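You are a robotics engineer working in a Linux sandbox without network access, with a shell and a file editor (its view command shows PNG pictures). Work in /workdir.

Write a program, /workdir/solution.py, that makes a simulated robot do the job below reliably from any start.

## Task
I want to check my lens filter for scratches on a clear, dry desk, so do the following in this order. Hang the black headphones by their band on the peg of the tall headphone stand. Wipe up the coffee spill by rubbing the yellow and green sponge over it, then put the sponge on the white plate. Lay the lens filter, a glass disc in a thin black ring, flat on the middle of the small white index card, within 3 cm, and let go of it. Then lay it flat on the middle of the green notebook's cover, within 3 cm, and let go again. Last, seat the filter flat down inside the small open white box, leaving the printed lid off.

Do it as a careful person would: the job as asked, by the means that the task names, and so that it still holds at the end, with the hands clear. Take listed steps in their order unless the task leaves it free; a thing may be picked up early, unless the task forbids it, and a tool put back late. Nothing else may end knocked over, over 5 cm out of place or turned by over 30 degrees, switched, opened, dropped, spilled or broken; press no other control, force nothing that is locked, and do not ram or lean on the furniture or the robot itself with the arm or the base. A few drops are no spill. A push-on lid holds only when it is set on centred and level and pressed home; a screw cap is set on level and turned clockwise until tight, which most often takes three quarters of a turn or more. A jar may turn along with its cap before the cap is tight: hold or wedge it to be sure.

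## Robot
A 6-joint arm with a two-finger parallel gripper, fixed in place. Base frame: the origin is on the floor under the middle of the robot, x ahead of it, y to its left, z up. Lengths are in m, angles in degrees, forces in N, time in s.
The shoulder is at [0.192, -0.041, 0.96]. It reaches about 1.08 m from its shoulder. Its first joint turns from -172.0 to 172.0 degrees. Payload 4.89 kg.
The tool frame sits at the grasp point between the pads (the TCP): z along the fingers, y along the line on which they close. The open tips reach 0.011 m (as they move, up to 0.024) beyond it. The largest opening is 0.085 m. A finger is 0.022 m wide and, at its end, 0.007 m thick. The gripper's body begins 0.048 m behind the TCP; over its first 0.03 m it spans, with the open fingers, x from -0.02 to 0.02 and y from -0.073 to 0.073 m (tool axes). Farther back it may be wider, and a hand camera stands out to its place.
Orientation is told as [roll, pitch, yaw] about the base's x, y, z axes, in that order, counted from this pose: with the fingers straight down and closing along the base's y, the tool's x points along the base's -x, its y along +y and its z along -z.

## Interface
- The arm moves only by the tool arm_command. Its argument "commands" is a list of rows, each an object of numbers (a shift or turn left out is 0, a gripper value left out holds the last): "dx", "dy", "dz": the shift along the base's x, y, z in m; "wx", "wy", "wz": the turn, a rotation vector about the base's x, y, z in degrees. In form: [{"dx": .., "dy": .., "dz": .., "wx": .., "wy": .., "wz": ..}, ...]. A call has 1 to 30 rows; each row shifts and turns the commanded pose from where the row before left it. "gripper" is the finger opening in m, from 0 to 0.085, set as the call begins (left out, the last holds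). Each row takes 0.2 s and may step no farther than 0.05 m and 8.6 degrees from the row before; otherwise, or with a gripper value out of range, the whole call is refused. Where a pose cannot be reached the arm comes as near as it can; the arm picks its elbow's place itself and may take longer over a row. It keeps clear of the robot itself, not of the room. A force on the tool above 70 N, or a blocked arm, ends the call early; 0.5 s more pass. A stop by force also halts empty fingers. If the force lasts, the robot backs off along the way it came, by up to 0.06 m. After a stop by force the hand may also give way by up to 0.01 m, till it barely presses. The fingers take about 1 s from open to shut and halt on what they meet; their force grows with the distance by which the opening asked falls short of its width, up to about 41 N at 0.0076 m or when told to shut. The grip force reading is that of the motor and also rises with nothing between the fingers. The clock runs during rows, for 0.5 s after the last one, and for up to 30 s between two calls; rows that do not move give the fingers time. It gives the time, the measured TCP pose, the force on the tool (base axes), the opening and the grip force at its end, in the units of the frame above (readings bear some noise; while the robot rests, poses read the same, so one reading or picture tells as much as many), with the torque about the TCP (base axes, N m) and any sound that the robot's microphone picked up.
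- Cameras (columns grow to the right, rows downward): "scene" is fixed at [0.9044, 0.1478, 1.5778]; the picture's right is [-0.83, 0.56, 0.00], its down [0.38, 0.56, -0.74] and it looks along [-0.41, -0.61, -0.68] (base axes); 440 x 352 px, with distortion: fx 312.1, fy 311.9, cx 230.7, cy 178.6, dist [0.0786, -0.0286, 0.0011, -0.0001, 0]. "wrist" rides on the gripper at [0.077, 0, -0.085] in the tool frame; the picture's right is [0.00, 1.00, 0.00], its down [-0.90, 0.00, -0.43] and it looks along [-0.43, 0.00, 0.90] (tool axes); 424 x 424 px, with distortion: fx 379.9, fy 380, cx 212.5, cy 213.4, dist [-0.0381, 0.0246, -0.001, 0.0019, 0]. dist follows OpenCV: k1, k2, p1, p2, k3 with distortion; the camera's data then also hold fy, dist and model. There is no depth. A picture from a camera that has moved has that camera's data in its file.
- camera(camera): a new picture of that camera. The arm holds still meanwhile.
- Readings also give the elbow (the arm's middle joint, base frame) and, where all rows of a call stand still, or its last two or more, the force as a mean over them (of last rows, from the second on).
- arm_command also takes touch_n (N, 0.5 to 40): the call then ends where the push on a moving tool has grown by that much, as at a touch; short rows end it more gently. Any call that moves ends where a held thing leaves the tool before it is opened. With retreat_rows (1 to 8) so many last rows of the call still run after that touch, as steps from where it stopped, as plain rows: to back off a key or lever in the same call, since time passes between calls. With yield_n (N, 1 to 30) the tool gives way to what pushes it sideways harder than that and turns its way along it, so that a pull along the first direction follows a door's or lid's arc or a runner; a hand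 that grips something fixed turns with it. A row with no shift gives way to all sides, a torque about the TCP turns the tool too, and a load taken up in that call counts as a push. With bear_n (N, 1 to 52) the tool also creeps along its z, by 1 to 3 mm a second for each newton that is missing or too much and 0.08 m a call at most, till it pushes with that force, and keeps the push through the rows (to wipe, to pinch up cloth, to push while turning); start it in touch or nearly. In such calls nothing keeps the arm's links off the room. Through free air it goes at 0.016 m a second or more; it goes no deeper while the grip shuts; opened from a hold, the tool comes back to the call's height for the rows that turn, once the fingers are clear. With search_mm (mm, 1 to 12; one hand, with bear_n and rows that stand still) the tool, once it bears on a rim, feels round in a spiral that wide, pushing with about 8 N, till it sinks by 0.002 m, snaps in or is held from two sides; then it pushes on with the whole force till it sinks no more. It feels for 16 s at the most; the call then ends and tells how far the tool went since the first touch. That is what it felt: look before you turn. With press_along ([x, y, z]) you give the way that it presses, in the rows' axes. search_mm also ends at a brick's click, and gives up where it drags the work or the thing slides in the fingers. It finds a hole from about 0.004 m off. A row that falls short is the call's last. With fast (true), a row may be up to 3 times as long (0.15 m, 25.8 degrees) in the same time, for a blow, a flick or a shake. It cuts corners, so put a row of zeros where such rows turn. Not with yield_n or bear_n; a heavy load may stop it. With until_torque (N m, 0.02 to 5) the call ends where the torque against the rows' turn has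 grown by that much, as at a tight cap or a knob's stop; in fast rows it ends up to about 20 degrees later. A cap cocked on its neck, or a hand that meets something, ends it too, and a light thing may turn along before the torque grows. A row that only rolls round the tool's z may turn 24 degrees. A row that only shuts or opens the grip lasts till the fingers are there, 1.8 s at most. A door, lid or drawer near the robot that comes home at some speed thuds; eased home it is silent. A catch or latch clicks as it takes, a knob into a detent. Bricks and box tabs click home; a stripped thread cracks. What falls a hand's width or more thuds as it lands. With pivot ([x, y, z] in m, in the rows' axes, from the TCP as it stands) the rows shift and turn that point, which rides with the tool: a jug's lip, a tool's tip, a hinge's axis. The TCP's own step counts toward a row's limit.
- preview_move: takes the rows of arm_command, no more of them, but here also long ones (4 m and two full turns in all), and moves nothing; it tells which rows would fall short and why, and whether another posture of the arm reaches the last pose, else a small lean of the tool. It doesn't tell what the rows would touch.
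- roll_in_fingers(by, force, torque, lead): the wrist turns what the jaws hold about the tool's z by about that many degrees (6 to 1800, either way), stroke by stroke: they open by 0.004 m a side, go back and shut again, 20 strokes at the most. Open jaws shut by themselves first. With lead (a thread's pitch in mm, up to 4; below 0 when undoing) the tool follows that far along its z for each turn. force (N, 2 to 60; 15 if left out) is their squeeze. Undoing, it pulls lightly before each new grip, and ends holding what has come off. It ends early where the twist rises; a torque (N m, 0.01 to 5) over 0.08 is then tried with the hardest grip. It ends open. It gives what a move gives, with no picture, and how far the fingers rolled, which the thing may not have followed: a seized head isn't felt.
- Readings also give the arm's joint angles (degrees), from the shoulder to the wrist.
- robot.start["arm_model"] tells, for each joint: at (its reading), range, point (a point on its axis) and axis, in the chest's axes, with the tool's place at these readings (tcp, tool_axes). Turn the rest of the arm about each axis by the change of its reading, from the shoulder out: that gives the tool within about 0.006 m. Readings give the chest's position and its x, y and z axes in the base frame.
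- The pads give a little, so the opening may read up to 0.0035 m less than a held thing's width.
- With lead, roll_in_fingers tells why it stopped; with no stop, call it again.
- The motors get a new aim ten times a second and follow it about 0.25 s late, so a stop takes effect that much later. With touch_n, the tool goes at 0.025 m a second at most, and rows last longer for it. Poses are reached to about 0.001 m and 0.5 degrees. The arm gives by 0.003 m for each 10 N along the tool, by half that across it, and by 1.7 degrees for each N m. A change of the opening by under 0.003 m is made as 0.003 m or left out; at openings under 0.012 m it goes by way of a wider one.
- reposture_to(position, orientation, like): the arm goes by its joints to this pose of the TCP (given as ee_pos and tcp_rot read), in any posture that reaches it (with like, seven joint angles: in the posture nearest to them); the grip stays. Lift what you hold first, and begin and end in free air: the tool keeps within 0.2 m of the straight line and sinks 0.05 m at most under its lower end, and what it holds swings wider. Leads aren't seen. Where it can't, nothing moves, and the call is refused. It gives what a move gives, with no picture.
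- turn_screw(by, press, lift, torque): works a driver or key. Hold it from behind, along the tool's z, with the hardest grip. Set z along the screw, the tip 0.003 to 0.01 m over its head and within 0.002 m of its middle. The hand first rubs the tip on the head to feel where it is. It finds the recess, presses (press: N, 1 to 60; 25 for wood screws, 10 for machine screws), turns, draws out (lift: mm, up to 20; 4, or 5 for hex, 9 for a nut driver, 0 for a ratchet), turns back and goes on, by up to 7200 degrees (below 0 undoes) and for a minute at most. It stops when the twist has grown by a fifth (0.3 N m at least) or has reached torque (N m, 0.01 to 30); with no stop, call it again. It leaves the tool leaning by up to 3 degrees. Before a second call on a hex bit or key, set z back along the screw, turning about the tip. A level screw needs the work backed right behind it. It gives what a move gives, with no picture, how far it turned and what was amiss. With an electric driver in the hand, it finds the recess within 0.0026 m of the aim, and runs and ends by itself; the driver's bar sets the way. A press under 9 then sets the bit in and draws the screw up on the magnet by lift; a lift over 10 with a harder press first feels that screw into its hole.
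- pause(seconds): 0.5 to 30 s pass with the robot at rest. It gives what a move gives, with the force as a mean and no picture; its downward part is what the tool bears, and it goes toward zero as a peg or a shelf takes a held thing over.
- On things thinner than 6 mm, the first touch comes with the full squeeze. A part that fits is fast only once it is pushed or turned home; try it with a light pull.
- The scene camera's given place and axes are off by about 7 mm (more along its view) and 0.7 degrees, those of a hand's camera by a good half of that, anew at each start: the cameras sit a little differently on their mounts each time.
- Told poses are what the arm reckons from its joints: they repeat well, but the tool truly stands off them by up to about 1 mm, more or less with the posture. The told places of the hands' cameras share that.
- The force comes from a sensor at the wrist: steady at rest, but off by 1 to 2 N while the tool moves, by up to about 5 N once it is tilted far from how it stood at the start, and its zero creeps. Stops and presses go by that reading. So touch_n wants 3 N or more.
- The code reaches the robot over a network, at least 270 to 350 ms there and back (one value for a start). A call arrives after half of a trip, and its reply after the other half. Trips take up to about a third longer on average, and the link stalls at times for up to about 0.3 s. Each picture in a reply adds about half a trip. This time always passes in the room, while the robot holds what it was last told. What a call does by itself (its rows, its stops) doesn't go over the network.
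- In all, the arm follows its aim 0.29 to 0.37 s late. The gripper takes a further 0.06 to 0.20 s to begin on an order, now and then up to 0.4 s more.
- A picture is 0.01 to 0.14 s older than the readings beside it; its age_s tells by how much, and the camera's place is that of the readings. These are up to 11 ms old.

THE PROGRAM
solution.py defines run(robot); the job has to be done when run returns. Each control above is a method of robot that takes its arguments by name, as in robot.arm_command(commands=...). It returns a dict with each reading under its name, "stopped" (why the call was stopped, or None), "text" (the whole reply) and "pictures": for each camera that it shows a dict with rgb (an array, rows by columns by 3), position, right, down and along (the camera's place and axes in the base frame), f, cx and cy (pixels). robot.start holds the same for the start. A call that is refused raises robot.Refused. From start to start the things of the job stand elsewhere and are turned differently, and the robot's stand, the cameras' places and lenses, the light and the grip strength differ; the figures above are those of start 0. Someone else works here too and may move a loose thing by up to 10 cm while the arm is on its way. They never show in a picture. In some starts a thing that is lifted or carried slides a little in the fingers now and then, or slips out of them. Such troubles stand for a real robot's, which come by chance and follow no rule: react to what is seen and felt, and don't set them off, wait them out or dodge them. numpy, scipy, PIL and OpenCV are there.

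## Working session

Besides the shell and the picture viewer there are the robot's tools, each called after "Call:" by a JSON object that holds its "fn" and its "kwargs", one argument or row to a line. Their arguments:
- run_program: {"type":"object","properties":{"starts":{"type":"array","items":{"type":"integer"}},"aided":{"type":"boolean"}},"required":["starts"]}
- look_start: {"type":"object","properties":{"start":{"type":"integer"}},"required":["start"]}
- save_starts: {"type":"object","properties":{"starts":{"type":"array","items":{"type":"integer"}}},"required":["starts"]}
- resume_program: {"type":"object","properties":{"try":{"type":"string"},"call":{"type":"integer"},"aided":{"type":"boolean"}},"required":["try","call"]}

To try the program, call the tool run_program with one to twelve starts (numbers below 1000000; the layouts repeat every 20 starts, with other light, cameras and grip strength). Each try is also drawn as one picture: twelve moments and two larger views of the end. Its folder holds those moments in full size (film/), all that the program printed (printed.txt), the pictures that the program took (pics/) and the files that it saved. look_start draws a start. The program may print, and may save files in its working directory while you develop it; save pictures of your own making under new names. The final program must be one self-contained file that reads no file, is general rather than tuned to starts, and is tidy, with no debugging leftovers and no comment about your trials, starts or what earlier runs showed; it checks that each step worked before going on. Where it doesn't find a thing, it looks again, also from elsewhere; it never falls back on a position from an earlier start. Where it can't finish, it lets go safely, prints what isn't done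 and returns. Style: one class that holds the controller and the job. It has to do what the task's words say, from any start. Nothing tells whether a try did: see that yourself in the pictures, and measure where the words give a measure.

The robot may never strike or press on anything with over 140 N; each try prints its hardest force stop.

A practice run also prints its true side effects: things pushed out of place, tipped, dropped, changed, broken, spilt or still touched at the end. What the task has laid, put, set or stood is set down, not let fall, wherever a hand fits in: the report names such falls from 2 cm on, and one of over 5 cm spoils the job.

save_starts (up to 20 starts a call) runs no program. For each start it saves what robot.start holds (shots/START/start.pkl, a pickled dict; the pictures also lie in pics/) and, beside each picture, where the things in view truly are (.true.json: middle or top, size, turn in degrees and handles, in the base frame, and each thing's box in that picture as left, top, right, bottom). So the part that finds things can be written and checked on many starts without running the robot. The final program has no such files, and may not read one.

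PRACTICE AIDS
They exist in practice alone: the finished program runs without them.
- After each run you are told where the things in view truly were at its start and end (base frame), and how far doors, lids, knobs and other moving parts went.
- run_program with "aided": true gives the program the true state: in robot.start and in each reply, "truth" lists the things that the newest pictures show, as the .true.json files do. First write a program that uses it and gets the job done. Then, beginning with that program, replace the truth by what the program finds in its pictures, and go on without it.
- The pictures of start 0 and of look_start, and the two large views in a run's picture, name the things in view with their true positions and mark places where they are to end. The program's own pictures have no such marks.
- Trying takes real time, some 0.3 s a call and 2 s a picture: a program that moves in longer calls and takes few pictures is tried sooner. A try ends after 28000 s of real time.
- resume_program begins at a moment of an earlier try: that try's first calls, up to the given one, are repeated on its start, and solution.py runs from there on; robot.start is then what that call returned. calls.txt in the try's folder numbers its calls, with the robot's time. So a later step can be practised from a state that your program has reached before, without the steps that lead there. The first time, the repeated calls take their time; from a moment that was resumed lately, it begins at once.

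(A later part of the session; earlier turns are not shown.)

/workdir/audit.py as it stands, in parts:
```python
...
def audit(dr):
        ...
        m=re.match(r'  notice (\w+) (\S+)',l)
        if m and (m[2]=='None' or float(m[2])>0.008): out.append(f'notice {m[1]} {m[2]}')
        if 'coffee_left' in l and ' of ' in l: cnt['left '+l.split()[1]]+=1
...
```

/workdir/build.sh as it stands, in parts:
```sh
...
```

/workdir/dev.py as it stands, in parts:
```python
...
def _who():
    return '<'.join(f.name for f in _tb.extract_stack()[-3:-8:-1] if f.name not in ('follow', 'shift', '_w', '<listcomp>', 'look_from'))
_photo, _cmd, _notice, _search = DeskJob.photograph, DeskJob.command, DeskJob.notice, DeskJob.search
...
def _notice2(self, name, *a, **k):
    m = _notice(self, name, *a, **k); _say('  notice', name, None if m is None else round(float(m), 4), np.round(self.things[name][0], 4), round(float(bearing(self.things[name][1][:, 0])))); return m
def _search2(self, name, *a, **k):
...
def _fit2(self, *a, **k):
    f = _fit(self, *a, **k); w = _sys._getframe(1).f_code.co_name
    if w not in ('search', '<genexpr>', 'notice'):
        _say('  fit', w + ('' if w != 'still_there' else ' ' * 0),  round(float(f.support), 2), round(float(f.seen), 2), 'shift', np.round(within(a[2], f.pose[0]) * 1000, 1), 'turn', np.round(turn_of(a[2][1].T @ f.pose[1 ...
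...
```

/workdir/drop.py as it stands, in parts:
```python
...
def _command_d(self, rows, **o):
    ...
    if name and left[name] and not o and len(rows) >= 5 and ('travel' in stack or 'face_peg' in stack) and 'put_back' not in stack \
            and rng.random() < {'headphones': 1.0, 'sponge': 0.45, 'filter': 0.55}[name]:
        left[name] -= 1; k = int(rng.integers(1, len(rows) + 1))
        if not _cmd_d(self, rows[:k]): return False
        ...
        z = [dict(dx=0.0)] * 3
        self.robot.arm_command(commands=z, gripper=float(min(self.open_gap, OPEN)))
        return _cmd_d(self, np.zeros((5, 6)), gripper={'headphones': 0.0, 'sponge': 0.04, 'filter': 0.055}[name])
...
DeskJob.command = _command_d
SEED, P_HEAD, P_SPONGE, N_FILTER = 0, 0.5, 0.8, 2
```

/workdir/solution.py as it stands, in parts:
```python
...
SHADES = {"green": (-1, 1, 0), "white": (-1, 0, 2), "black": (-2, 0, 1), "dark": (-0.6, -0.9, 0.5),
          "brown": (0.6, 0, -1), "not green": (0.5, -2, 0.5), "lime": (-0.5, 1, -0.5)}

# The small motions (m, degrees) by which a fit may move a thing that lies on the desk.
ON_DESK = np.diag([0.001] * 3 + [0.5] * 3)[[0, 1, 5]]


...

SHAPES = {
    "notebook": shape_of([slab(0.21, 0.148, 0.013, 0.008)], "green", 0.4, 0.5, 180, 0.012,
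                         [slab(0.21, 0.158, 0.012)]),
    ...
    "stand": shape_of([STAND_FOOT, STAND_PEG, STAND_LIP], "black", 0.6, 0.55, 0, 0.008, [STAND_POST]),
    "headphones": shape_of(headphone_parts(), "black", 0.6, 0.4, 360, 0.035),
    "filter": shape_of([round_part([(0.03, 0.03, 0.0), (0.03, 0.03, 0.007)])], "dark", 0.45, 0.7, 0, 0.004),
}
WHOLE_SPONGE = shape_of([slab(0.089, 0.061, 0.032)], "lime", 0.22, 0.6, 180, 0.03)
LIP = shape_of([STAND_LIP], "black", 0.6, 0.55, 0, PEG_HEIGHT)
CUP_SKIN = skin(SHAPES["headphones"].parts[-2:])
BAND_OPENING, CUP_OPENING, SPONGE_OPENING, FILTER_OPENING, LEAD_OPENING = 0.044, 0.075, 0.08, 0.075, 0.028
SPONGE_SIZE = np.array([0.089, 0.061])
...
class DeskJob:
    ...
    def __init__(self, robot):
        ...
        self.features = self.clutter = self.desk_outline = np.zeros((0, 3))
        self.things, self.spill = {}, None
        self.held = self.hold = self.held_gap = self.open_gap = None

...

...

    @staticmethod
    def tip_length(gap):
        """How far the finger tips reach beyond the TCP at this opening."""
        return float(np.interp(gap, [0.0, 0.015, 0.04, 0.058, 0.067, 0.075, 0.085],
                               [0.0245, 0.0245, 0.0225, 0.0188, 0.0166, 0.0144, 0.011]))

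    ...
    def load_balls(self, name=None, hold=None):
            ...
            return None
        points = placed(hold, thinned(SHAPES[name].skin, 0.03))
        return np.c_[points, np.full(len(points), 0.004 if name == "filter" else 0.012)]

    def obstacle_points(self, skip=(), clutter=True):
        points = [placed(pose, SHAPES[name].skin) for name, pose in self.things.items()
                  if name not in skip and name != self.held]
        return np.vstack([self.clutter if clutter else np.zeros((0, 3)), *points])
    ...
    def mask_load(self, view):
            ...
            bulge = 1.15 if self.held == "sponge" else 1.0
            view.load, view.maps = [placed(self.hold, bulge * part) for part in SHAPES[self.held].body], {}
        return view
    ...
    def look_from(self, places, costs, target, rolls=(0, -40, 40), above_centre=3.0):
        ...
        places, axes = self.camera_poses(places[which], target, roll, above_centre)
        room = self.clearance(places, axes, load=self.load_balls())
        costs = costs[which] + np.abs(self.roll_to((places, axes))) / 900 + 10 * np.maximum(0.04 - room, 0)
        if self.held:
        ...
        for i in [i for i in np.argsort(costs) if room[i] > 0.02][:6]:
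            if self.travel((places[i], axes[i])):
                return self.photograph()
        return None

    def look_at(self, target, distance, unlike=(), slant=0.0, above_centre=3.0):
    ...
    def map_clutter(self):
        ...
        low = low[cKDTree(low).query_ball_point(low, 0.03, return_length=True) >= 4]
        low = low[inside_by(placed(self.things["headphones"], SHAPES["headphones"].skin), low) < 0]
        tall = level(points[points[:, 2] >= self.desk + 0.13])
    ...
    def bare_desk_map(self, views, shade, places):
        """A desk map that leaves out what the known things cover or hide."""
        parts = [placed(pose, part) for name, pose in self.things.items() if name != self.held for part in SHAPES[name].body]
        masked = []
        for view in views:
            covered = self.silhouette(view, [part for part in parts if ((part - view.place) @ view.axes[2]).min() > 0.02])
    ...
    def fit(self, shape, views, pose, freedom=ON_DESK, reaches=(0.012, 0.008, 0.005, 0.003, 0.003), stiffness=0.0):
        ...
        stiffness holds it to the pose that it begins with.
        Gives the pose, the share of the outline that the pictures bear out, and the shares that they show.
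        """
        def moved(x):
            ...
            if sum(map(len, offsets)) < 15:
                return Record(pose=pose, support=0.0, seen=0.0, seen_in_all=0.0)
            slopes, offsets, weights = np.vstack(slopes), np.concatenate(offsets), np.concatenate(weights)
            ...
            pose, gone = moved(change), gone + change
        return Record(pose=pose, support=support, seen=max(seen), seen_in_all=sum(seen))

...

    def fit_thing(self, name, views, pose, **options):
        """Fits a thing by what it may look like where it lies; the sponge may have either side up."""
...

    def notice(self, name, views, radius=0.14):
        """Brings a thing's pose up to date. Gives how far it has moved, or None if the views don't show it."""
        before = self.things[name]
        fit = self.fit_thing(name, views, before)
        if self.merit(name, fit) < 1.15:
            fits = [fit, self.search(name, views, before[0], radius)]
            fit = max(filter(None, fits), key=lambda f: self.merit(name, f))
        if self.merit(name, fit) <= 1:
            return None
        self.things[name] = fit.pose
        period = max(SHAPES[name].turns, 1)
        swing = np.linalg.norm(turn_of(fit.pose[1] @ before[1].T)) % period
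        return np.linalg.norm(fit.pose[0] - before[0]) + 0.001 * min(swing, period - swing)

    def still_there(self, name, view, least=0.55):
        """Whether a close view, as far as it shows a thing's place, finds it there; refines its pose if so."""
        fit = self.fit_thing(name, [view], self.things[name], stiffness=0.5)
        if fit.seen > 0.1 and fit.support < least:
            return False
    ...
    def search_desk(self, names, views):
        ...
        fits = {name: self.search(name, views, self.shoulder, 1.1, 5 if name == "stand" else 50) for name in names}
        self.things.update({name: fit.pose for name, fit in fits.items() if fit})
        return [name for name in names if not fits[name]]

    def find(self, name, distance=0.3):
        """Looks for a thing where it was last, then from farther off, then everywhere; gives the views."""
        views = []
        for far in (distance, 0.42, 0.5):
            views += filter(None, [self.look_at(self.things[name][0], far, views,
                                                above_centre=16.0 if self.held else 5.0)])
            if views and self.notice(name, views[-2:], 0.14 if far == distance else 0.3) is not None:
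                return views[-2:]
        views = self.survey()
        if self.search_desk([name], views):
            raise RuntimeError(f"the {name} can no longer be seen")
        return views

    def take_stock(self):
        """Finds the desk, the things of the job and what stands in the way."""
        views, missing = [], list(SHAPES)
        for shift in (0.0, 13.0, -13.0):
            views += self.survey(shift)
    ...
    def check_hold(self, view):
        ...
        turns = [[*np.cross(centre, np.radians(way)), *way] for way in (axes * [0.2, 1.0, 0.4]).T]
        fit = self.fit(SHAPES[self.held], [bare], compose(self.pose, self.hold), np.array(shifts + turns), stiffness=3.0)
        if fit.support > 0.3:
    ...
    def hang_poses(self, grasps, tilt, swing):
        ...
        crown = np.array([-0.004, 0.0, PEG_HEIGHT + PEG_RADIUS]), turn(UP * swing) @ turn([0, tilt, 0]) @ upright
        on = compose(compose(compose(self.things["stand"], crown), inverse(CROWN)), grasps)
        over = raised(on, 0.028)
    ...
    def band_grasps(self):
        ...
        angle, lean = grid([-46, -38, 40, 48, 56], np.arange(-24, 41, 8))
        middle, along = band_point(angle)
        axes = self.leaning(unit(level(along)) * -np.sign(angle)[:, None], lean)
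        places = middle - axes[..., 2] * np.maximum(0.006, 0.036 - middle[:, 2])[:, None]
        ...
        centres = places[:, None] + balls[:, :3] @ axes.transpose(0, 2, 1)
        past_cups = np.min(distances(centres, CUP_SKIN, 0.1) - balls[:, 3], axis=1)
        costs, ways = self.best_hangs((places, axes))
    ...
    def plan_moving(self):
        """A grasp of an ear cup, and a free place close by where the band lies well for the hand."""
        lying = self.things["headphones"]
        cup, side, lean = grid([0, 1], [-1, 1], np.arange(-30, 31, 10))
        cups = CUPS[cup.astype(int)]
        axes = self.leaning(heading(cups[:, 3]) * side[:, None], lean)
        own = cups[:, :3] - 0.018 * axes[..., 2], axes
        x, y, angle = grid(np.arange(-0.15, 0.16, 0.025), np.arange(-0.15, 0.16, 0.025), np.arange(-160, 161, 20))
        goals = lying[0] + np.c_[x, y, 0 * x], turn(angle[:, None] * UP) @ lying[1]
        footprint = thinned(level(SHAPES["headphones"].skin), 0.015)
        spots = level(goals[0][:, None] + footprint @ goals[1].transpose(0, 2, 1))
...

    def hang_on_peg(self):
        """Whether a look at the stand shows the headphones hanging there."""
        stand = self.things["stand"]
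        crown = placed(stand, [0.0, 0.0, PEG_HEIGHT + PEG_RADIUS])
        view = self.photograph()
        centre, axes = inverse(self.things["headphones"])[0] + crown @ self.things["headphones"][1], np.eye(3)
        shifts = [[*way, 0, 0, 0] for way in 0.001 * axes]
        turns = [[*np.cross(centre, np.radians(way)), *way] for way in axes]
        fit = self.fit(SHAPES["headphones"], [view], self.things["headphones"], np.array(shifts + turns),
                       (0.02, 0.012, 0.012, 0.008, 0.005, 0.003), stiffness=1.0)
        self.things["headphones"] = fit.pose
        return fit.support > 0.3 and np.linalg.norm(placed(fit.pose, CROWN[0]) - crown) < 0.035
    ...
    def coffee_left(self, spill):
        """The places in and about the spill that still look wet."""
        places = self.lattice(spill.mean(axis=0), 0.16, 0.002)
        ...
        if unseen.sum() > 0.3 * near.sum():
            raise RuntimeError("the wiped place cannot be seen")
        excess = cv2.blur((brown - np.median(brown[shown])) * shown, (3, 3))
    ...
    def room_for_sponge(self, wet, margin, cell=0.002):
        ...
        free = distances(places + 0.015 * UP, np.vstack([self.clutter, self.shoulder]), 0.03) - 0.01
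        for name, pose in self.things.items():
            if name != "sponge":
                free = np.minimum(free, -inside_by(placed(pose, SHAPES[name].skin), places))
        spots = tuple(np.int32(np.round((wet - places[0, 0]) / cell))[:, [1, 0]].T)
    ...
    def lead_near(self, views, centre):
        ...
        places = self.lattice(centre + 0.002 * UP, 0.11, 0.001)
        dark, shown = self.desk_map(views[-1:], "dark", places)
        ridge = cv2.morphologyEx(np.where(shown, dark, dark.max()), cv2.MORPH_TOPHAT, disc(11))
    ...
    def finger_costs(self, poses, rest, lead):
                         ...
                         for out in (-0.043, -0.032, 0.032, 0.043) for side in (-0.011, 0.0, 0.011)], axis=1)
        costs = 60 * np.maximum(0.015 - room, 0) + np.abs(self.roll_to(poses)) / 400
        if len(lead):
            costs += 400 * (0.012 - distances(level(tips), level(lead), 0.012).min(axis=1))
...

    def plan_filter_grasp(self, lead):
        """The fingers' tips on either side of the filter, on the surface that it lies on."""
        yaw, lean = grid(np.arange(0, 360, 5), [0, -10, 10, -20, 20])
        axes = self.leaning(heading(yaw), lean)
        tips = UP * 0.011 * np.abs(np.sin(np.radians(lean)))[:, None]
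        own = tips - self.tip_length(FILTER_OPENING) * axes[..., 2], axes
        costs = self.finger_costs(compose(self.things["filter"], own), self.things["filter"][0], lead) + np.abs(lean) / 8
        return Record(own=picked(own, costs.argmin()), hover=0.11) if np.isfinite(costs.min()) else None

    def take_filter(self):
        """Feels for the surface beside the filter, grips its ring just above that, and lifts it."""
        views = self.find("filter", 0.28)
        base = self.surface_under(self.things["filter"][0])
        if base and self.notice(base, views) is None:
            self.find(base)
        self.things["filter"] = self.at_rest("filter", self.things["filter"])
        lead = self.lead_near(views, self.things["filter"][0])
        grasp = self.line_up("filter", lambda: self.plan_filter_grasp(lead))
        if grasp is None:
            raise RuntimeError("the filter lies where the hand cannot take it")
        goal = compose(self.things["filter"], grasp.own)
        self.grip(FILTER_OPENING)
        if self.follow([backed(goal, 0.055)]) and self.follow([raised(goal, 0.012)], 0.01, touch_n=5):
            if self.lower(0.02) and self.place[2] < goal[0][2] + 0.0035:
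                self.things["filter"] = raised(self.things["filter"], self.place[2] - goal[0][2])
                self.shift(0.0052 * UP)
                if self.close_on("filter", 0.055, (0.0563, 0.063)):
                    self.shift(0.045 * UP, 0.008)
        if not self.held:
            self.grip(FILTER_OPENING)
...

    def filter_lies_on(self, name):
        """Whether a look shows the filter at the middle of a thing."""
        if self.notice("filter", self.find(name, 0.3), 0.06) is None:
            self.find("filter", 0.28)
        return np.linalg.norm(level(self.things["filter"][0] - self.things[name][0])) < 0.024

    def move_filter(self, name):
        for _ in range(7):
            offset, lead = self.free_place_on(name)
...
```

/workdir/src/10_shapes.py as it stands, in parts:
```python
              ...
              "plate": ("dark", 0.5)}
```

View /workdir/tmp/a.png

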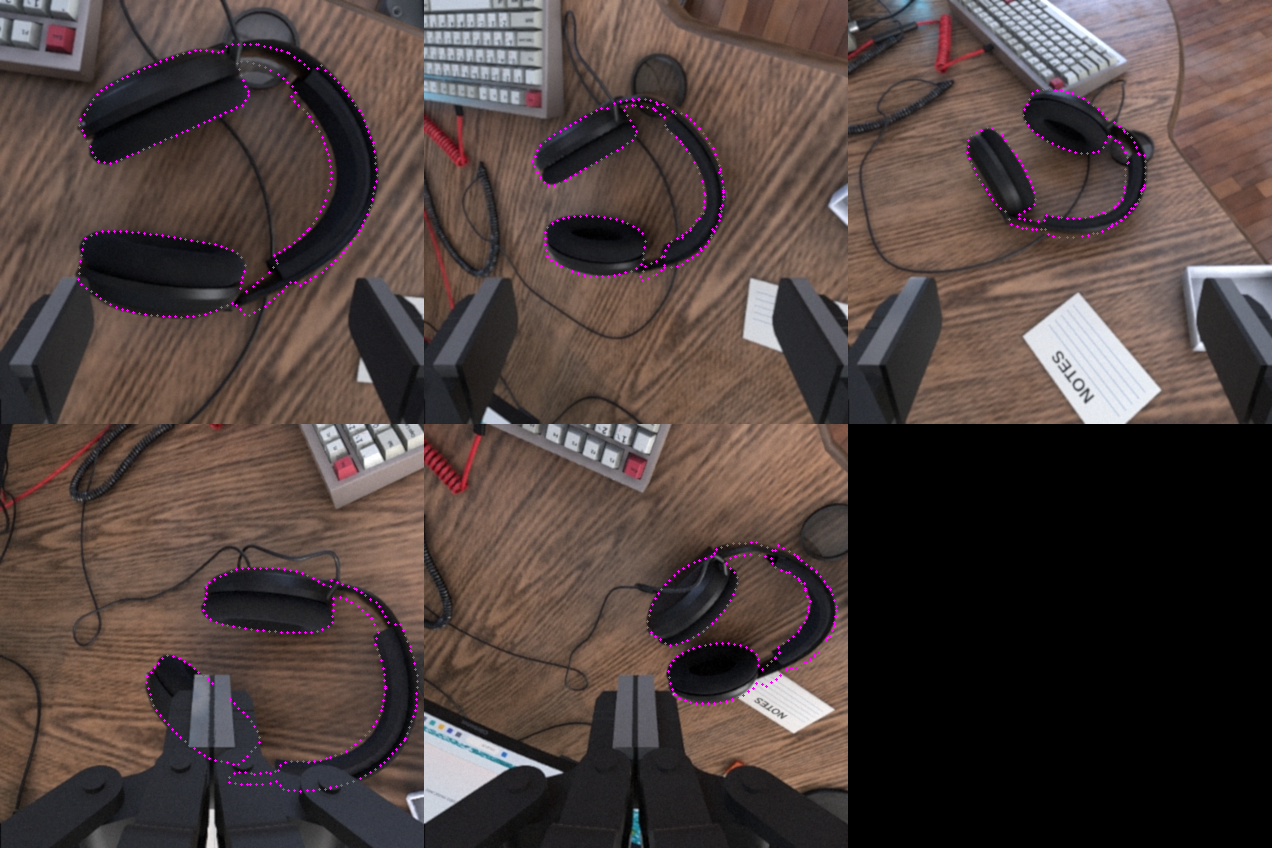

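```bash
cd /workdir && cat > tmp/ed4.py <<'EOF'
import sys; sys.path.insert(0,'/workdir')
from ed import *
sub('''# The small motions (m, degrees) by which a fit may move a thing that lies on the desk.
ON_DESK = np.diag([0.001] * 3 + [0.5] * 3)[[0, 1, 5]]
''','''# The small motions (m, degrees) by which a fit may move a thing: any, and those along the desk.
ANY_WAY = np.diag([0.001] * 3 + [0.5] * 3)
ON_DESK = ANY_WAY[[0, 1, 5]]
''')
sub('''SHAPES = {
''','''def lying_headphones(rest, crown_roll):
    """The headphones' shape when they rest in that pose, with their crown as it is to hang."""
    shape = shape_of([placed(rest, part) for part in headphone_parts()], "black", 0.6, 0.4, 360, 0.035)
    return changed(shape, rest=rest, cup_skin=skin(shape.parts[-2:]),
                   crown=compose(rest, (CROWN[0], CROWN[1] @ turn([crown_roll, 0, 0]))))


SHAPES = {
''')
sub('''shape_of(headphone_parts(), "black", 0.6, 0.4, 360, 0.035),''','''lying_headphones((0 * UP, np.eye(3)), 0),''')
sub('''WHOLE_SPONGE = shape_of([slab(0.089, 0.061, 0.032)], "lime", 0.22, 0.6, 180, 0.03)
''','''OVERTURNED = {
    "sponge": shape_of([slab(0.089, 0.061, 0.032)], "lime", 0.22, 0.6, 180, 0.03),
    "headphones": lying_headphones((0.071 * UP, turn([0, 18, 0]) @ turn([181.5, 0, 0])), 180),
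}
''')
sub('''CUP_SKIN = skin(SHAPES["headphones"].parts[-2:])
''','''CARRIED = ("headphones", "sponge", "filter")
''')
sub('''        self.things, self.spill = {}, None''','''        self.things, self.shapes, self.spill = {}, dict(SHAPES), None''')
sub('''thinned(SHAPES[name].skin, 0.03)''','''thinned(self.shapes[name].skin, 0.03)''')
sub('''points = [placed(pose, SHAPES[name].skin) for name, pose in self.things.items()
                  if name not in skip and name != self.held]''','''points = [self.skin_of(name) for name in self.things if name not in skip and name != self.held]''')
sub('''    def obstacle_points(''','''    def skin_of(self, name):
        return placed(self.things[name], self.shapes[name].skin)

    def obstacle_points(''')
sub('''for part in SHAPES[self.held].body], {}''','''for part in self.shapes[self.held].body], {}''')
sub('''inside_by(placed(self.things["headphones"], SHAPES["headphones"].skin), low)''','''inside_by(self.skin_of("headphones"), low)''')
sub('''        parts = [placed(pose, part) for name, pose in self.things.items() if name != self.held for part in SHAPES[name].body]
''','''        parts = [placed(pose, part) for name, pose in self.things.items() if name != self.held
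                 for part in self.shapes[name].body]
''')
sub('''-inside_by(placed(pose, SHAPES[name].skin), places))''','''-inside_by(self.skin_of(name), places))''')
sub('''        for name, pose in self.things.items():
            if name != "sponge":''','''        for name in self.things:
            if name != "sponge":''')
sub('''        Gives the pose, the share of the outline that the pictures bear out, and the shares that they show.
''','''        Gives the pose; support: the share of the outline that the pictures bear out; seen: the share that
        the best one shows; merit: over 1 for a fit to be believed; and rank: to choose among such fits.
''')
sub('''return Record(pose=pose, support=0.0, seen=0.0, seen_in_all=0.0)''','''return Record(shape=shape, pose=pose, support=0.0, seen=0.0, merit=0.0, rank=0.0)''')
sub('''return Record(pose=pose, support=support, seen=max(seen), seen_in_all=sum(seen))''','''return Record(shape=shape, pose=pose, support=support, seen=max(seen),
                      merit=support * min(max(seen) / 0.5, 1.0) / shape.least, rank=support * (1 - 0.15 / sum(seen)))''')
method('fit_thing','''
    def is_propped(self, name, pose):
        """Whether a thing in that pose is tilted, or higher than what is known to lie under it."""
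        return pose[1][2, 2] < np.cos(np.radians(5)) or pose[0][2] > self.at_rest(name, pose)[0][2] + 0.004

    def shape_at(self, name, place):
        """What a thing looks like when it lies at that place."""
        if name == "filter":
            shade, contrast = RING_LOOKS[self.surface_under(place)]
            return changed(SHAPES[name], shade=shade, contrast=contrast)
        return self.shapes[name]
''')
sub('''    @staticmethod
    def merit(name, fit):
        """Over 1 where the pictures bear a fit out."""
        return fit.support * min(fit.seen / 0.5, 1.0) / SHAPES[name].least
''','''    def adopt(self, name, fit):
        self.things[name], self.shapes[name] = fit.pose, fit.shape

    def fit_stand(self, views, pose):
        """Fits the stand's round foot first, and then the way that its peg points."""
        shape = SHAPES["stand"]
        place = self.fit(changed(shape, parts=[STAND_FOOT]), views, pose).pose[0]
        facings = [turn(UP * (bearing(place - self.shoulder) + off)) for off in range(-80, 81, 20)]
        fits = [self.fit(shape, views, (place, axes), reaches=(0.01, 0.004)) for axes in facings]
        return self.fit(shape, views, (place, max(fits, key=lambda fit: fit.support).pose[1]))

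    def fits_near(self, name, views, pose, may_lean):
        """Fits of a thing near a pose, for each way that it may lie; it leans only if that fits much better."""
        if name == "stand":
            return [self.fit_stand(views, pose)]
        shapes = [SHAPES[name], OVERTURNED[name]] if name in OVERTURNED else [self.shape_at(name, pose[0])]
        fits = [self.fit(shape, views, pose) for shape in shapes]
        for flat in list(fits) if may_lean else []:
            shape = SHAPES[name] if name == "filter" else flat.shape
            fit = self.fit(shape, views, flat.pose, ANY_WAY, np.repeat([0.016, 0.012, 0.008, 0.005, 0.003], 2))
            if fit.support > flat.support + 0.08 and self.is_propped(name, fit.pose):
                fits.append(fit)
        return fits
''')
method('search','''
    def search(self, name, views, centre, radius, count=5, may_lean=False):
        """The best fit of a thing that lies within a radius of a place, or None."""
        fits = []
        for pose in self.likely_poses(SHAPES[name], views, level(centre) + UP * self.desk, radius, count):
            pose = self.at_rest(name, pose)
            fits += self.fits_near(name, self.views_showing(views, pose[0]), pose, may_lean)
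            if any(fit.seen > 0.8 and fit.support > 0.92 for fit in fits):
                break
        return max([fit for fit in fits if fit.merit > 1], key=lambda fit: fit.rank, default=None)
''')
method('notice','''
    def notice(self, name, views, radius=0.14):
        """Brings a thing's pose up to date. Gives how far it has moved, or None if the views don't show it."""
        before = self.things[name]
        fit = self.fit(self.shape_at(name, before[0]), views, before)
        if fit.merit < 1.15:
            other = self.search(name, views, before[0], radius, may_lean=name in CARRIED and len(views) > 1)
            fit = other if other and other.merit > fit.merit else fit
        if fit.merit <= 1:
            return None
        self.adopt(name, fit)
        period = max(fit.shape.turns, 1)
        swing = np.linalg.norm(turn_of(fit.pose[1] @ before[1].T)) % period
        return np.linalg.norm(fit.pose[0] - before[0]) + 0.001 * min(swing, period - swing)
''')
sub('''        fit = self.fit_thing(name, [view], self.things[name], stiffness=0.5)
''','''        fit = self.fit(self.shape_at(name, self.things[name][0]), [view], self.things[name], stiffness=0.5)
''')
sub('''        self.things.update({name: fit.pose for name, fit in fits.items() if fit})
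''','''        for name in filter(fits.get, names):
            self.adopt(name, fits[name])
''')
method('find','''
    def find(self, name, distance=0.3):
        """Looks for a thing where it was last, then from farther off, then everywhere; gives the views.

        What the hand carries may have fallen and lie propped up, so that is looked at from two sides.
        """
        views, wanted = [], 2 if name in CARRIED else 1
        for far in [distance] * wanted + [0.42, 0.5]:
            views += filter(None, [self.look_at(self.things[name][0], far, views,
                                                above_centre=16.0 if self.held else 5.0)])
            if len(views) >= wanted and self.notice(name, views[-2:], 0.14 if far == distance else 0.3) is not None:
                return views[-2:]
        views = self.survey()
        if self.search_desk([name], views):
            raise RuntimeError(f"the {name} can no longer be seen")
        return views
''')
sub('''fit = self.fit(SHAPES[self.held], [bare], compose(self.pose, self.hold), np.array(shifts + turns), stiffness=3.0)''','''fit = self.fit(self.shapes[self.held], [bare], compose(self.pose, self.hold), np.array(shifts + turns),
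                       stiffness=3.0)''')
# headphones
sub('''inverse(CROWN)), grasps)''','''inverse(self.shapes["headphones"].crown)), grasps)''')
sub('''        middle, along = band_point(angle)
        axes = self.leaning(''','''        shape, (middle, along) = self.shapes["headphones"], band_point(angle)
        middle, along = placed(shape.rest, middle), along @ shape.rest[1].T
        axes = self.leaning(''')
sub('''distances(centres, CUP_SKIN, 0.1)''','''distances(centres, shape.cup_skin, 0.1)''')
sub('''        lying = self.things["headphones"]
        cup, side, lean''','''        lying, shape = self.things["headphones"], self.shapes["headphones"]
        cup, side, lean''')
sub('''        axes = self.leaning(heading(cups[:, 3]) * side[:, None], lean)
        own = cups[:, :3] - 0.018 * axes[..., 2], axes
''','''        axes = self.leaning(unit(level(heading(cups[:, 3]) @ shape.rest[1].T)) * side[:, None], lean)
        own = placed(shape.rest, cups[:, :3]) - 0.018 * axes[..., 2], axes
''')
sub('''thinned(level(SHAPES["headphones"].skin), 0.015)''','''thinned(level(shape.skin), 0.015)''')
method('hang_on_peg','''
    def hang_on_peg(self):
        """Whether a look at the stand shows the headphones hanging there."""
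        shape, peg_top = self.shapes["headphones"], placed(self.things["stand"], UP * (PEG_HEIGHT + PEG_RADIUS))
        pivot = within(self.things["headphones"], peg_top)
        swings = [[*np.cross(pivot, np.radians(way)), *way] for way in np.eye(3)]
        fit = self.fit(shape, [self.photograph()], self.things["headphones"], np.vstack([ANY_WAY[:3], swings]),
                       (0.02, 0.012, 0.012, 0.008, 0.005, 0.003), stiffness=1.0)
        self.things["headphones"] = fit.pose
        return fit.support > 0.3 and np.linalg.norm(placed(fit.pose, shape.crown[0]) - peg_top) < 0.035
''')
# open the empty fingers for a look
sub('''        room = self.clearance(places, axes, load=self.load_balls())
''','''        room = self.clearance(places, axes, self.gap if self.held else OPEN, self.load_balls())
''')
sub('''            if self.travel((places[i], axes[i])):
                return self.photograph()''','''            if self.travel((places[i], axes[i])):
                if not self.held and self.gap < 0.06:
                    self.grip(OPEN)
                return self.photograph()''')
# coffee
sub('''        """The places in and about the spill that still look wet."""''','''        """The places in and about the spill that still look wet, or else those that can't be seen."""''')
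sub('''            raise RuntimeError("the wiped place cannot be seen")''','''            return places[unseen]''')
# filter
sub('''self.desk_map(views[-1:], "dark", places)''','''self.desk_map(views[:1], "dark", places)''')
sub('''        costs = 60 * np.maximum(0.015 - room, 0) + np.abs(self.roll_to(poses)) / 400
''','''        costs = 60 * np.maximum(0.015 - room, 0) + np.abs(self.roll_to(poses)) / 400 + 300 * closing[:, 2] ** 2
''')
method('plan_filter_grasp','''
    def plan_filter_grasp(self, lead):
        """The fingers' tips on either side of the filter, level with its underside."""
        lying = self.things["filter"]
        yaw, lean = grid(np.arange(0, 360, 5), [0, -10, 10, -20, 20])
        axes = self.leaning(heading(yaw), lean)
        tips = UP * 0.011 * np.abs(np.sin(np.radians(lean)))[:, None]
        own = tips - self.tip_length(FILTER_OPENING) * axes[..., 2], axes
        poses = backed(compose(lying, own), 0.005 if self.is_propped("filter", lying) else 0.0)
        costs = self.finger_costs(poses, lying[0], lead) + np.abs(lean) / 8
        return Record(own=picked(own, costs.argmin()), hover=0.11) if np.isfinite(costs.min()) else None

    def reach_filter(self, goal):
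        """Brings the open tips down beside the filter, feeling for the surface that it lies flat on."""
        if not (self.follow([backed(goal, 0.055)]) and self.follow([backed(goal, 0.012)], 0.01, touch_n=5)):
            return False
        if self.is_propped("filter", self.things["filter"]):
            return self.follow([goal], 0.004, touch_n=3) or self.shift(-0.003 * self.axes[:, 2])
        if not (self.follow([backed(goal, -0.008)], 0.004, touch_n=3) or self.place[2] > goal[0][2] + 0.0035):
            self.things["filter"] = raised(self.things["filter"], self.place[2] - goal[0][2])
            return self.shift(0.0052 * UP)
        return False
''')
method('take_filter','''
    def take_filter(self):
        """Grips the filter by its ring and lifts it; tells whether it came along."""
        views = self.find("filter", 0.28)
        base = self.surface_under(self.things["filter"][0])
        if base and self.notice(base, views) is None:
            self.find(base)
        lead = self.lead_near(views, self.things["filter"][0])
        grasp = self.line_up("filter", lambda: self.plan_filter_grasp(lead))
        if grasp is None:
            raise RuntimeError("the filter lies where the hand cannot take it")
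        goal = compose(self.things["filter"], grasp.own)
        self.grip(FILTER_OPENING)
        if self.reach_filter(goal) and self.close_on("filter", 0.055, (0.0563, 0.063)):
            self.shift(0.045 * UP, 0.008)
        if not self.held:
            self.grip(FILTER_OPENING)
            self.follow([backed(goal, grasp.hover)], 0.015)
        return bool(self.held)
''')
method('filter_lies_on','''
    def filter_lies_on(self, name):
        """Whether a look shows the filter lying flat at the middle of a thing."""
        if self.notice("filter", self.find(name, 0.3)[:1], 0.06) is None:
            self.find("filter", 0.28)
        lying = self.things["filter"]
        return np.linalg.norm(level(lying[0] - self.things[name][0])) < 0.024 and not self.is_propped("filter", lying)
''')
EOF
python tmp/ed4.py && ./build.sh && grep -n "SHAPES\[\|merit" solution.py | cut -c1-150; grep -h -B1 -A1 "lower<take_filter" runs/029_start101/log.txt | cut -c1-170 | head -12
```

```text
1629 solution.py
806:        the best one shows; merit: over 1 for a fit to be believed; and rank: to choose among such fits.
829:                return Record(shape=shape, pose=pose, support=0.0, seen=0.0, merit=0.0, rank=0.0)
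837:                      merit=support * min(max(seen) / 0.5, 1.0) / shape.least, rank=support * (1 - 0.15 / sum(seen)))
861:            return changed(SHAPES[name], shade=shade, contrast=contrast)
869:        shape = SHAPES["stand"]
879:        shapes = [SHAPES[name], OVERTURNED[name]] if name in OVERTURNED else [self.shape_at(name, pose[0])]
882:            shape = SHAPES[name] if name == "filter" else flat.shape
891:        for pose in self.likely_poses(SHAPES[name], views, level(centre) + UP * self.desk, radius, count):
896:        return max([fit for fit in fits if fit.merit > 1], key=lambda fit: fit.rank, default=None)
902:        if fit.merit < 1.15:
904:            fit = other if other and other.merit > fit.merit else fit
905:        if fit.merit <= 1:
1570:        fit = self.fit(SHAPES["filter"], [bare], compose(self.pose, self.hold), ON_DESK[:2], stiffness=1.0)
270.1 take_filter<move_filter<<lambda><work 5 {'touch_n': 5} p [ 0.3083 -0.6008  0.7859] F [-0.6, 0.3, 0.4] gap 0.0753 0.2 q [-79  36  97 134  90  36]  
272.0 lower<take_filter<move_filter 6 {'touch_n': 3.0} p [ 0.3087 -0.6007  0.7753] F [-0.1, 0.6, 0.7] gap 0.0753 0.2 q [-79  37  97 135  90  37] STOP stopped in row 5: th
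273.1 take_filter<move_filter<<lambda> 1  p [ 0.3086 -0.6008  0.7805] F [0.0, 0.2, -0.4] gap 0.0753 0.0 q [-79  37  97 135  90  36]  
--
311.2 take_filter<move_filter<<lambda><work 5 {'touch_n': 5} p [ 0.4944 -0.5966  0.7871] F [-0.7, 0.6, 0.4] gap 0.0753 0.2 q [-64  45  79 125  90   0]  
313.0 lower<take_filter<move_filter 6 {'touch_n': 3.0} p [ 0.4944 -0.5964  0.7776] F [-1.1, 0.7, 0.8] gap 0.0756 0.1 q [-64  46  79 126  90   0] STOP stopped in row 5: th
314.1 take_filter<move_filter<<lambda> 1  p [ 0.4943 -0.5963  0.7829] F [-0.6, 0.6, -0.2] gap 0.0753 0.2 q [-64  46  79 126  90   0]  
--
334.4 take_filter<move_filter<<lambda><work 5 {'touch_n': 5} p [ 0.499  -0.4088  0.7988] F [-0.4, 0.3, 0.5] gap 0.0753 0.0 q [-56  30 106 136  89   6]  
336.3 lower<take_filter<move_filter 6 {'touch_n': 3.0} p [ 0.4995 -0.4091  0.7883] F [-0.5, 0.7, 1.0] gap 0.0753 0.5 q [-55  31 106 137  89   6] STOP stopped in row 5: th
337.4 take_filter<move_filter<<lambda> 1  p [ 0.4992 -0.409   0.7935] F [-0.4, 0.1, 0.2] gap 0.0753 0.0 q [-56  31 106 137  89   6]  
--
```

```bash
cd /workdir && cat > tmp/ed5.py <<'EOF'
import sys; sys.path.insert(0,'/workdir')
from ed import *
method('reach_filter','''
    def reach_filter(self, goal):
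        """Brings the open tips down beside the filter, feeling for the surface if it lies flat on one."""
        if not (self.follow([backed(goal, 0.055)]) and self.follow([raised(goal, 0.012)], 0.01, touch_n=5)):
            return False
        if self.is_propped("filter", self.things["filter"]):
            return self.follow([goal], 0.004, touch_n=3) or self.shift(0.003 * UP)
        if self.lower(0.02) and self.place[2] < goal[0][2] + 0.0035:
            self.things["filter"] = raised(self.things["filter"], self.place[2] - goal[0][2])
            return self.shift(0.0052 * UP)
        return False
''')
EOF
python tmp/ed5.py; ./build.sh; cat > t_flip2.py <<'EOF'
from t_dims import *
from t_show import job_at, overlay
from solution import *
import time
for n in NS:
    j,V=prepared(n); p,yaw=true_xy(n,'headphones'); out=[]
    F=[]
    for pose in j.likely_poses(SHAPES['headphones'],V,np.r_[p,j.desk],0.1,5):
        F.append([f.rank for f in j.fits_near('headphones',j.views_showing(V,pose[0]),pose,False)])
    print(n,np.round(np.max(F,axis=0),2),end='; ')
print()
for n,name,idx in ((312,'headphones',[22,23]),(312,'headphones',[20]),(309,'headphones',[18,19]),(309,'headphones',[17,18]),(311,'filter',[41,42]),(311,'filter',[43,44])):
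    dr=f'/workdir/runs/030_start{n}'; D=shots(dr); j=job_at(dr,D[idx[0]]); V=[D[i]['view'] for i in idx]
    t=time.time(); m=j.notice(name,V,.3); pose=j.things[name]
    f=j.fit(j.shape_at(name,pose[0]),V,pose)
    print(n,m,np.round(pose[0],4),'tilt',np.degrees(np.arccos(min(pose[1][2,2],1))).round(1),j.shapes[name] is OVERTURNED.get(name),round(float(f.support),2),round(time.time()-t,1),[ (t['centre'],t.get('tilt')) for t in D[idx[0]]['truth'] if t['name'] in (name,'lens '+name)])
EOF
python t_flip2.py
```

```text
1629 solution.py
100 [0.58 0.46]; 101 [0.57 0.37]; 102 [0.6  0.34]; 103 [0.53 0.35]; 104 [0.51 0.31]; 105 [0.59 0.41]; 106 [0.55 0.38]; 107 [0.59 0.31]; 108 [0.57 0.37]; 109 [0.53 0.23]; 110 [0.59 0.31]; 111 [0.59 0.35]; 112 [0.58 0.4 ]; 113 [0.55 0.35]; 114 [0.58 0.32]; 115 [0.56 0.28]; 116 [0.58 0.35]; 117 [0.56 0.34]; 118 [0.58 0.39]; 119 [0.54 0.4 ]; 123 [0.57 0.33]; 124 [0.54 0.26]; 
312 0.028952048639705807 [ 0.1452 -0.7875  0.7599] tilt 0.0 True 0.65 1.4 [([0.134, -0.817, 0.796], 162)]
312 0.25078935130263 [ 0.1329 -0.81    0.7599] tilt 0.0 False 0.46 0.5 [([0.134, -0.817, 0.796], 162)]
309 0.2525153504735955 [ 0.2198 -0.6621  0.7614] tilt 0.0 True 0.69 1.5 [([0.228, -0.694, 0.796], 161)]
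309 None [ 0.208  -0.8072  0.7614] tilt 0.0 False 0.11 1.2 [([0.228, -0.694, 0.796], 161)]
311 None [ 0.3971 -0.5077  0.76  ] tilt 0.0 False 0.65 0.1 [([0.401, -0.515, 0.773], 18)]
311 0.009738504930347223 [ 0.3998 -0.5153  0.7691] tilt 20.5 False 0.8 0.1 [([0.401, -0.515, 0.773], 18)]
```

```bash
cd /workdir && cat > t_lean.py <<'EOF'
from t_show import *
from solution import *
ims=[]
for n,name,idx in ((311,'filter',[41,42]),(311,'filter',[43,44]),(311,'filter',[45,46])):
    dr=f'/workdir/runs/030_start{n}'; D=shots(dr); j=job_at(dr,D[idx[0]]); V=[D[i]['view'] for i in idx]
    pose=j.at_rest(name,(np.array([.4,-.516,0]),np.eye(3)))
    for shade,c in (('dark',.45),('black',.5),('not green',.45),('dark',.3)):
        sh=changed(SHAPES[name],shade=shade,contrast=c); out=[]
        for st in [pose]+[(pose[0]+.008*UP,turn(15*heading(float(a)))@pose[1]) for a in (0,90,180,270)]:
            f=j.fit(sh,V,st,ANY_WAY,np.repeat([0.016, 0.012, 0.008, 0.005, 0.003], 2))
            out.append('%.2f/%.0f/%.0f'%(f.support,np.degrees(np.arccos(min(f.pose[1][2,2],1))),1000*(f.pose[0][2]-j.desk)))
        print(idx,shade,c,out)
    j.things[name]=f.pose
    ims+=[overlay(j,v,[name]) for v in V]
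save('tmp/a.png',mosaic(ims[:2],2,1.6,['']*2))
EOF
python t_lean.py
```

```text
[41, 42] dark 0.45 ['0.74/20/9', '0.75/20/9', '0.75/20/9', '0.74/20/9', '0.74/18/9']
[41, 42] black 0.5 ['0.79/19/9', '0.79/19/9', '0.80/19/9', '0.80/18/9', '0.79/17/9']
[41, 42] not green 0.45 ['0.68/22/9', '0.68/22/9', '0.69/22/9', '0.68/22/9', '0.66/19/9']
[41, 42] dark 0.3 ['0.86/20/9', '0.86/20/9', '0.86/20/9', '0.85/20/9', '0.85/14/9']
[43, 44] dark 0.45 ['0.75/20/9', '0.75/20/9', '0.75/21/10', '0.75/21/9', '0.75/15/9']
[43, 44] black 0.5 ['0.79/19/9', '0.79/19/9', '0.80/21/10', '0.79/19/9', '0.79/16/8']
[43, 44] not green 0.45 ['0.68/22/9', '0.68/21/9', '0.67/20/10', '0.68/22/9', '0.68/19/10']
[43, 44] dark 0.3 ['0.86/20/9', '0.86/20/9', '0.86/22/10', '0.86/21/9', '0.86/15/9']
[45, 46] dark 0.45 ['0.74/20/9', '0.73/20/9', '0.75/21/9', '0.74/20/9', '0.74/14/9']
[45, 46] black 0.5 ['0.79/19/9', '0.79/19/9', '0.79/20/9', '0.79/19/9', '0.78/16/8']
[45, 46] not green 0.45 ['0.68/21/9', '0.66/21/9', '0.67/20/10', '0.67/21/9', '0.67/16/9']
[45, 46] dark 0.3 ['0.85/20/9', '0.85/20/9', '0.85/21/9', '0.85/20/9', '0.85/14/9']
```

View /workdir/tmp/a.png

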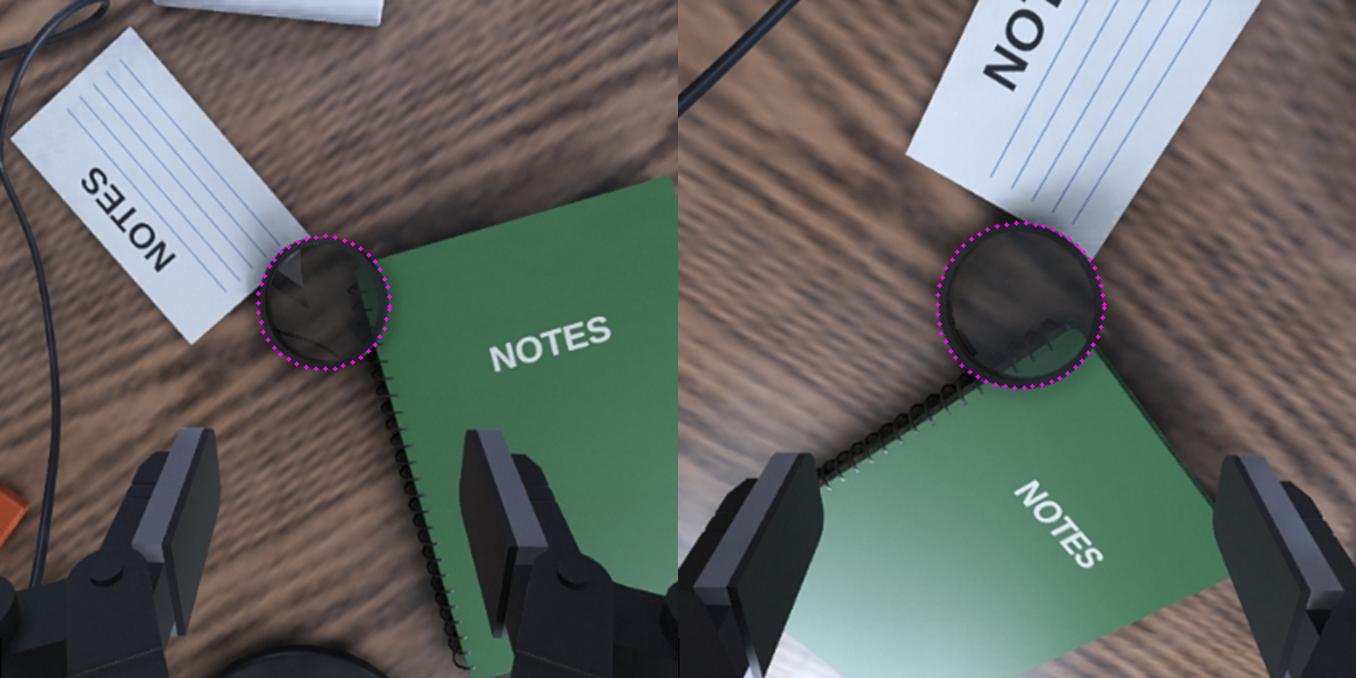

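```bash
cd /workdir && cat > tmp/ed6.py <<'EOF'
import sys; sys.path.insert(0,'/workdir')
from ed import *
method('shape_at','''
    def shape_at(self, name, pose):
        """What a thing looks like when it lies in that pose."""
        if name == "filter":
            shade, contrast = RING_LOOKS["mixed" if self.is_propped(name, pose) else self.surface_under(pose[0])]
            return changed(SHAPES[name], shade=shade, contrast=contrast)
        return self.shapes[name]
''')
sub('''              "plate": ("dark", 0.5)}''','''              "plate": ("dark", 0.5), "mixed": ("dark", 0.28)}''')
sub('''[self.shape_at(name, pose[0])]''','''[self.shape_at(name, pose)]''')
sub('''            shape = SHAPES[name] if name == "filter" else flat.shape
''','''            shape = self.shape_at(name, raised(flat.pose, 0.01)) if name == "filter" else flat.shape
''')
sub('''self.shape_at(name, before[0])''','''self.shape_at(name, before)''')
sub('''self.shape_at(name, self.things[name][0])''','''self.shape_at(name, self.things[name])''')
EOF
python tmp/ed6.py; sed -i 's/j.shape_at(name,pose\[0\])/j.shape_at(name,pose)/' t_flip2.py
python - <<'EOF'
s=open('/workdir/drop.py').read()
s=s.replace("rng.random() < {'headphones': 1.0, 'sponge': 0.45, 'filter': 0.55}[name]","rng.random() < {'headphones': 1.0, 'sponge': 0.45, 'filter': 0.7 if self.surface_under(self.things['filter'][0]) else 0.15}[name]")
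s=s.replace("k = int(rng.integers(1, len(rows) + 1))","k = int(rng.integers(1, len(rows) + 1)) if name != 'filter' else int(np.clip(rng.choice([rng.integers(2, 6), len(rows) - rng.integers(1, 5)]), 1, len(rows)))")
s=s.replace("self.robot.arm_command(commands=z, gripper=float(min(self.open_gap, OPEN)))","self.robot.arm_command(commands=z * (2 if name == 'headphones' else 1), gripper=float(min(self.open_gap + (0.03 if name == 'headphones' else 0), OPEN)))")
s=s.replace("SEED, P_HEAD, P_SPONGE, N_FILTER = 0, 0.5, 0.8, 2","SEED, P_HEAD, P_SPONGE, N_FILTER = 1, 0.6, 0.3, 3")
open('/workdir/drop.py','w').write(s)
s=open('/workdir/dev.py').read()
s=s.replace("not in ('follow', 'shift', '_w',","not in ('follow', 'shift', '_w', '_command_d',").replace("[-3:-8:-1]","[-3:-9:-1]")
s=s.replace("if w not in ('search', '<genexpr>', 'notice'):","if w not in ('search', '<genexpr>', 'notice', '<listcomp>', 'fits_near', 'fit_stand'):")
s=s.replace("round(float(bearing(self.things[name][1][:, 0])))); return m","round(float(bearing(self.things[name][1][:, 0]))), 'PROPPED %.0f' % np.degrees(np.arccos(min(1, self.things[name][1][2, 2]))) if self.is_propped(name, self.things[name]) else '', 'OVER' if name == 'headphones' and self.shapes[name] is OVERTURNED[name] else ''); return m")
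open('/workdir/dev.py','w').write(s)
s=open('/workdir/audit.py').read()
s=s.replace("float(m[2])>0.008): out.append(f'notice {m[1]} {m[2]}')","float(m[2])>0.008 or 'PROPPED' in l or 'OVER' in l): out.append(f'notice {m[1]} {m[2]} '+l.split(']')[-1])")
open('/workdir/audit.py','w').write(s)
EOF
./build.sh dev.py drop.py
```

```text
1701 solution.py
```

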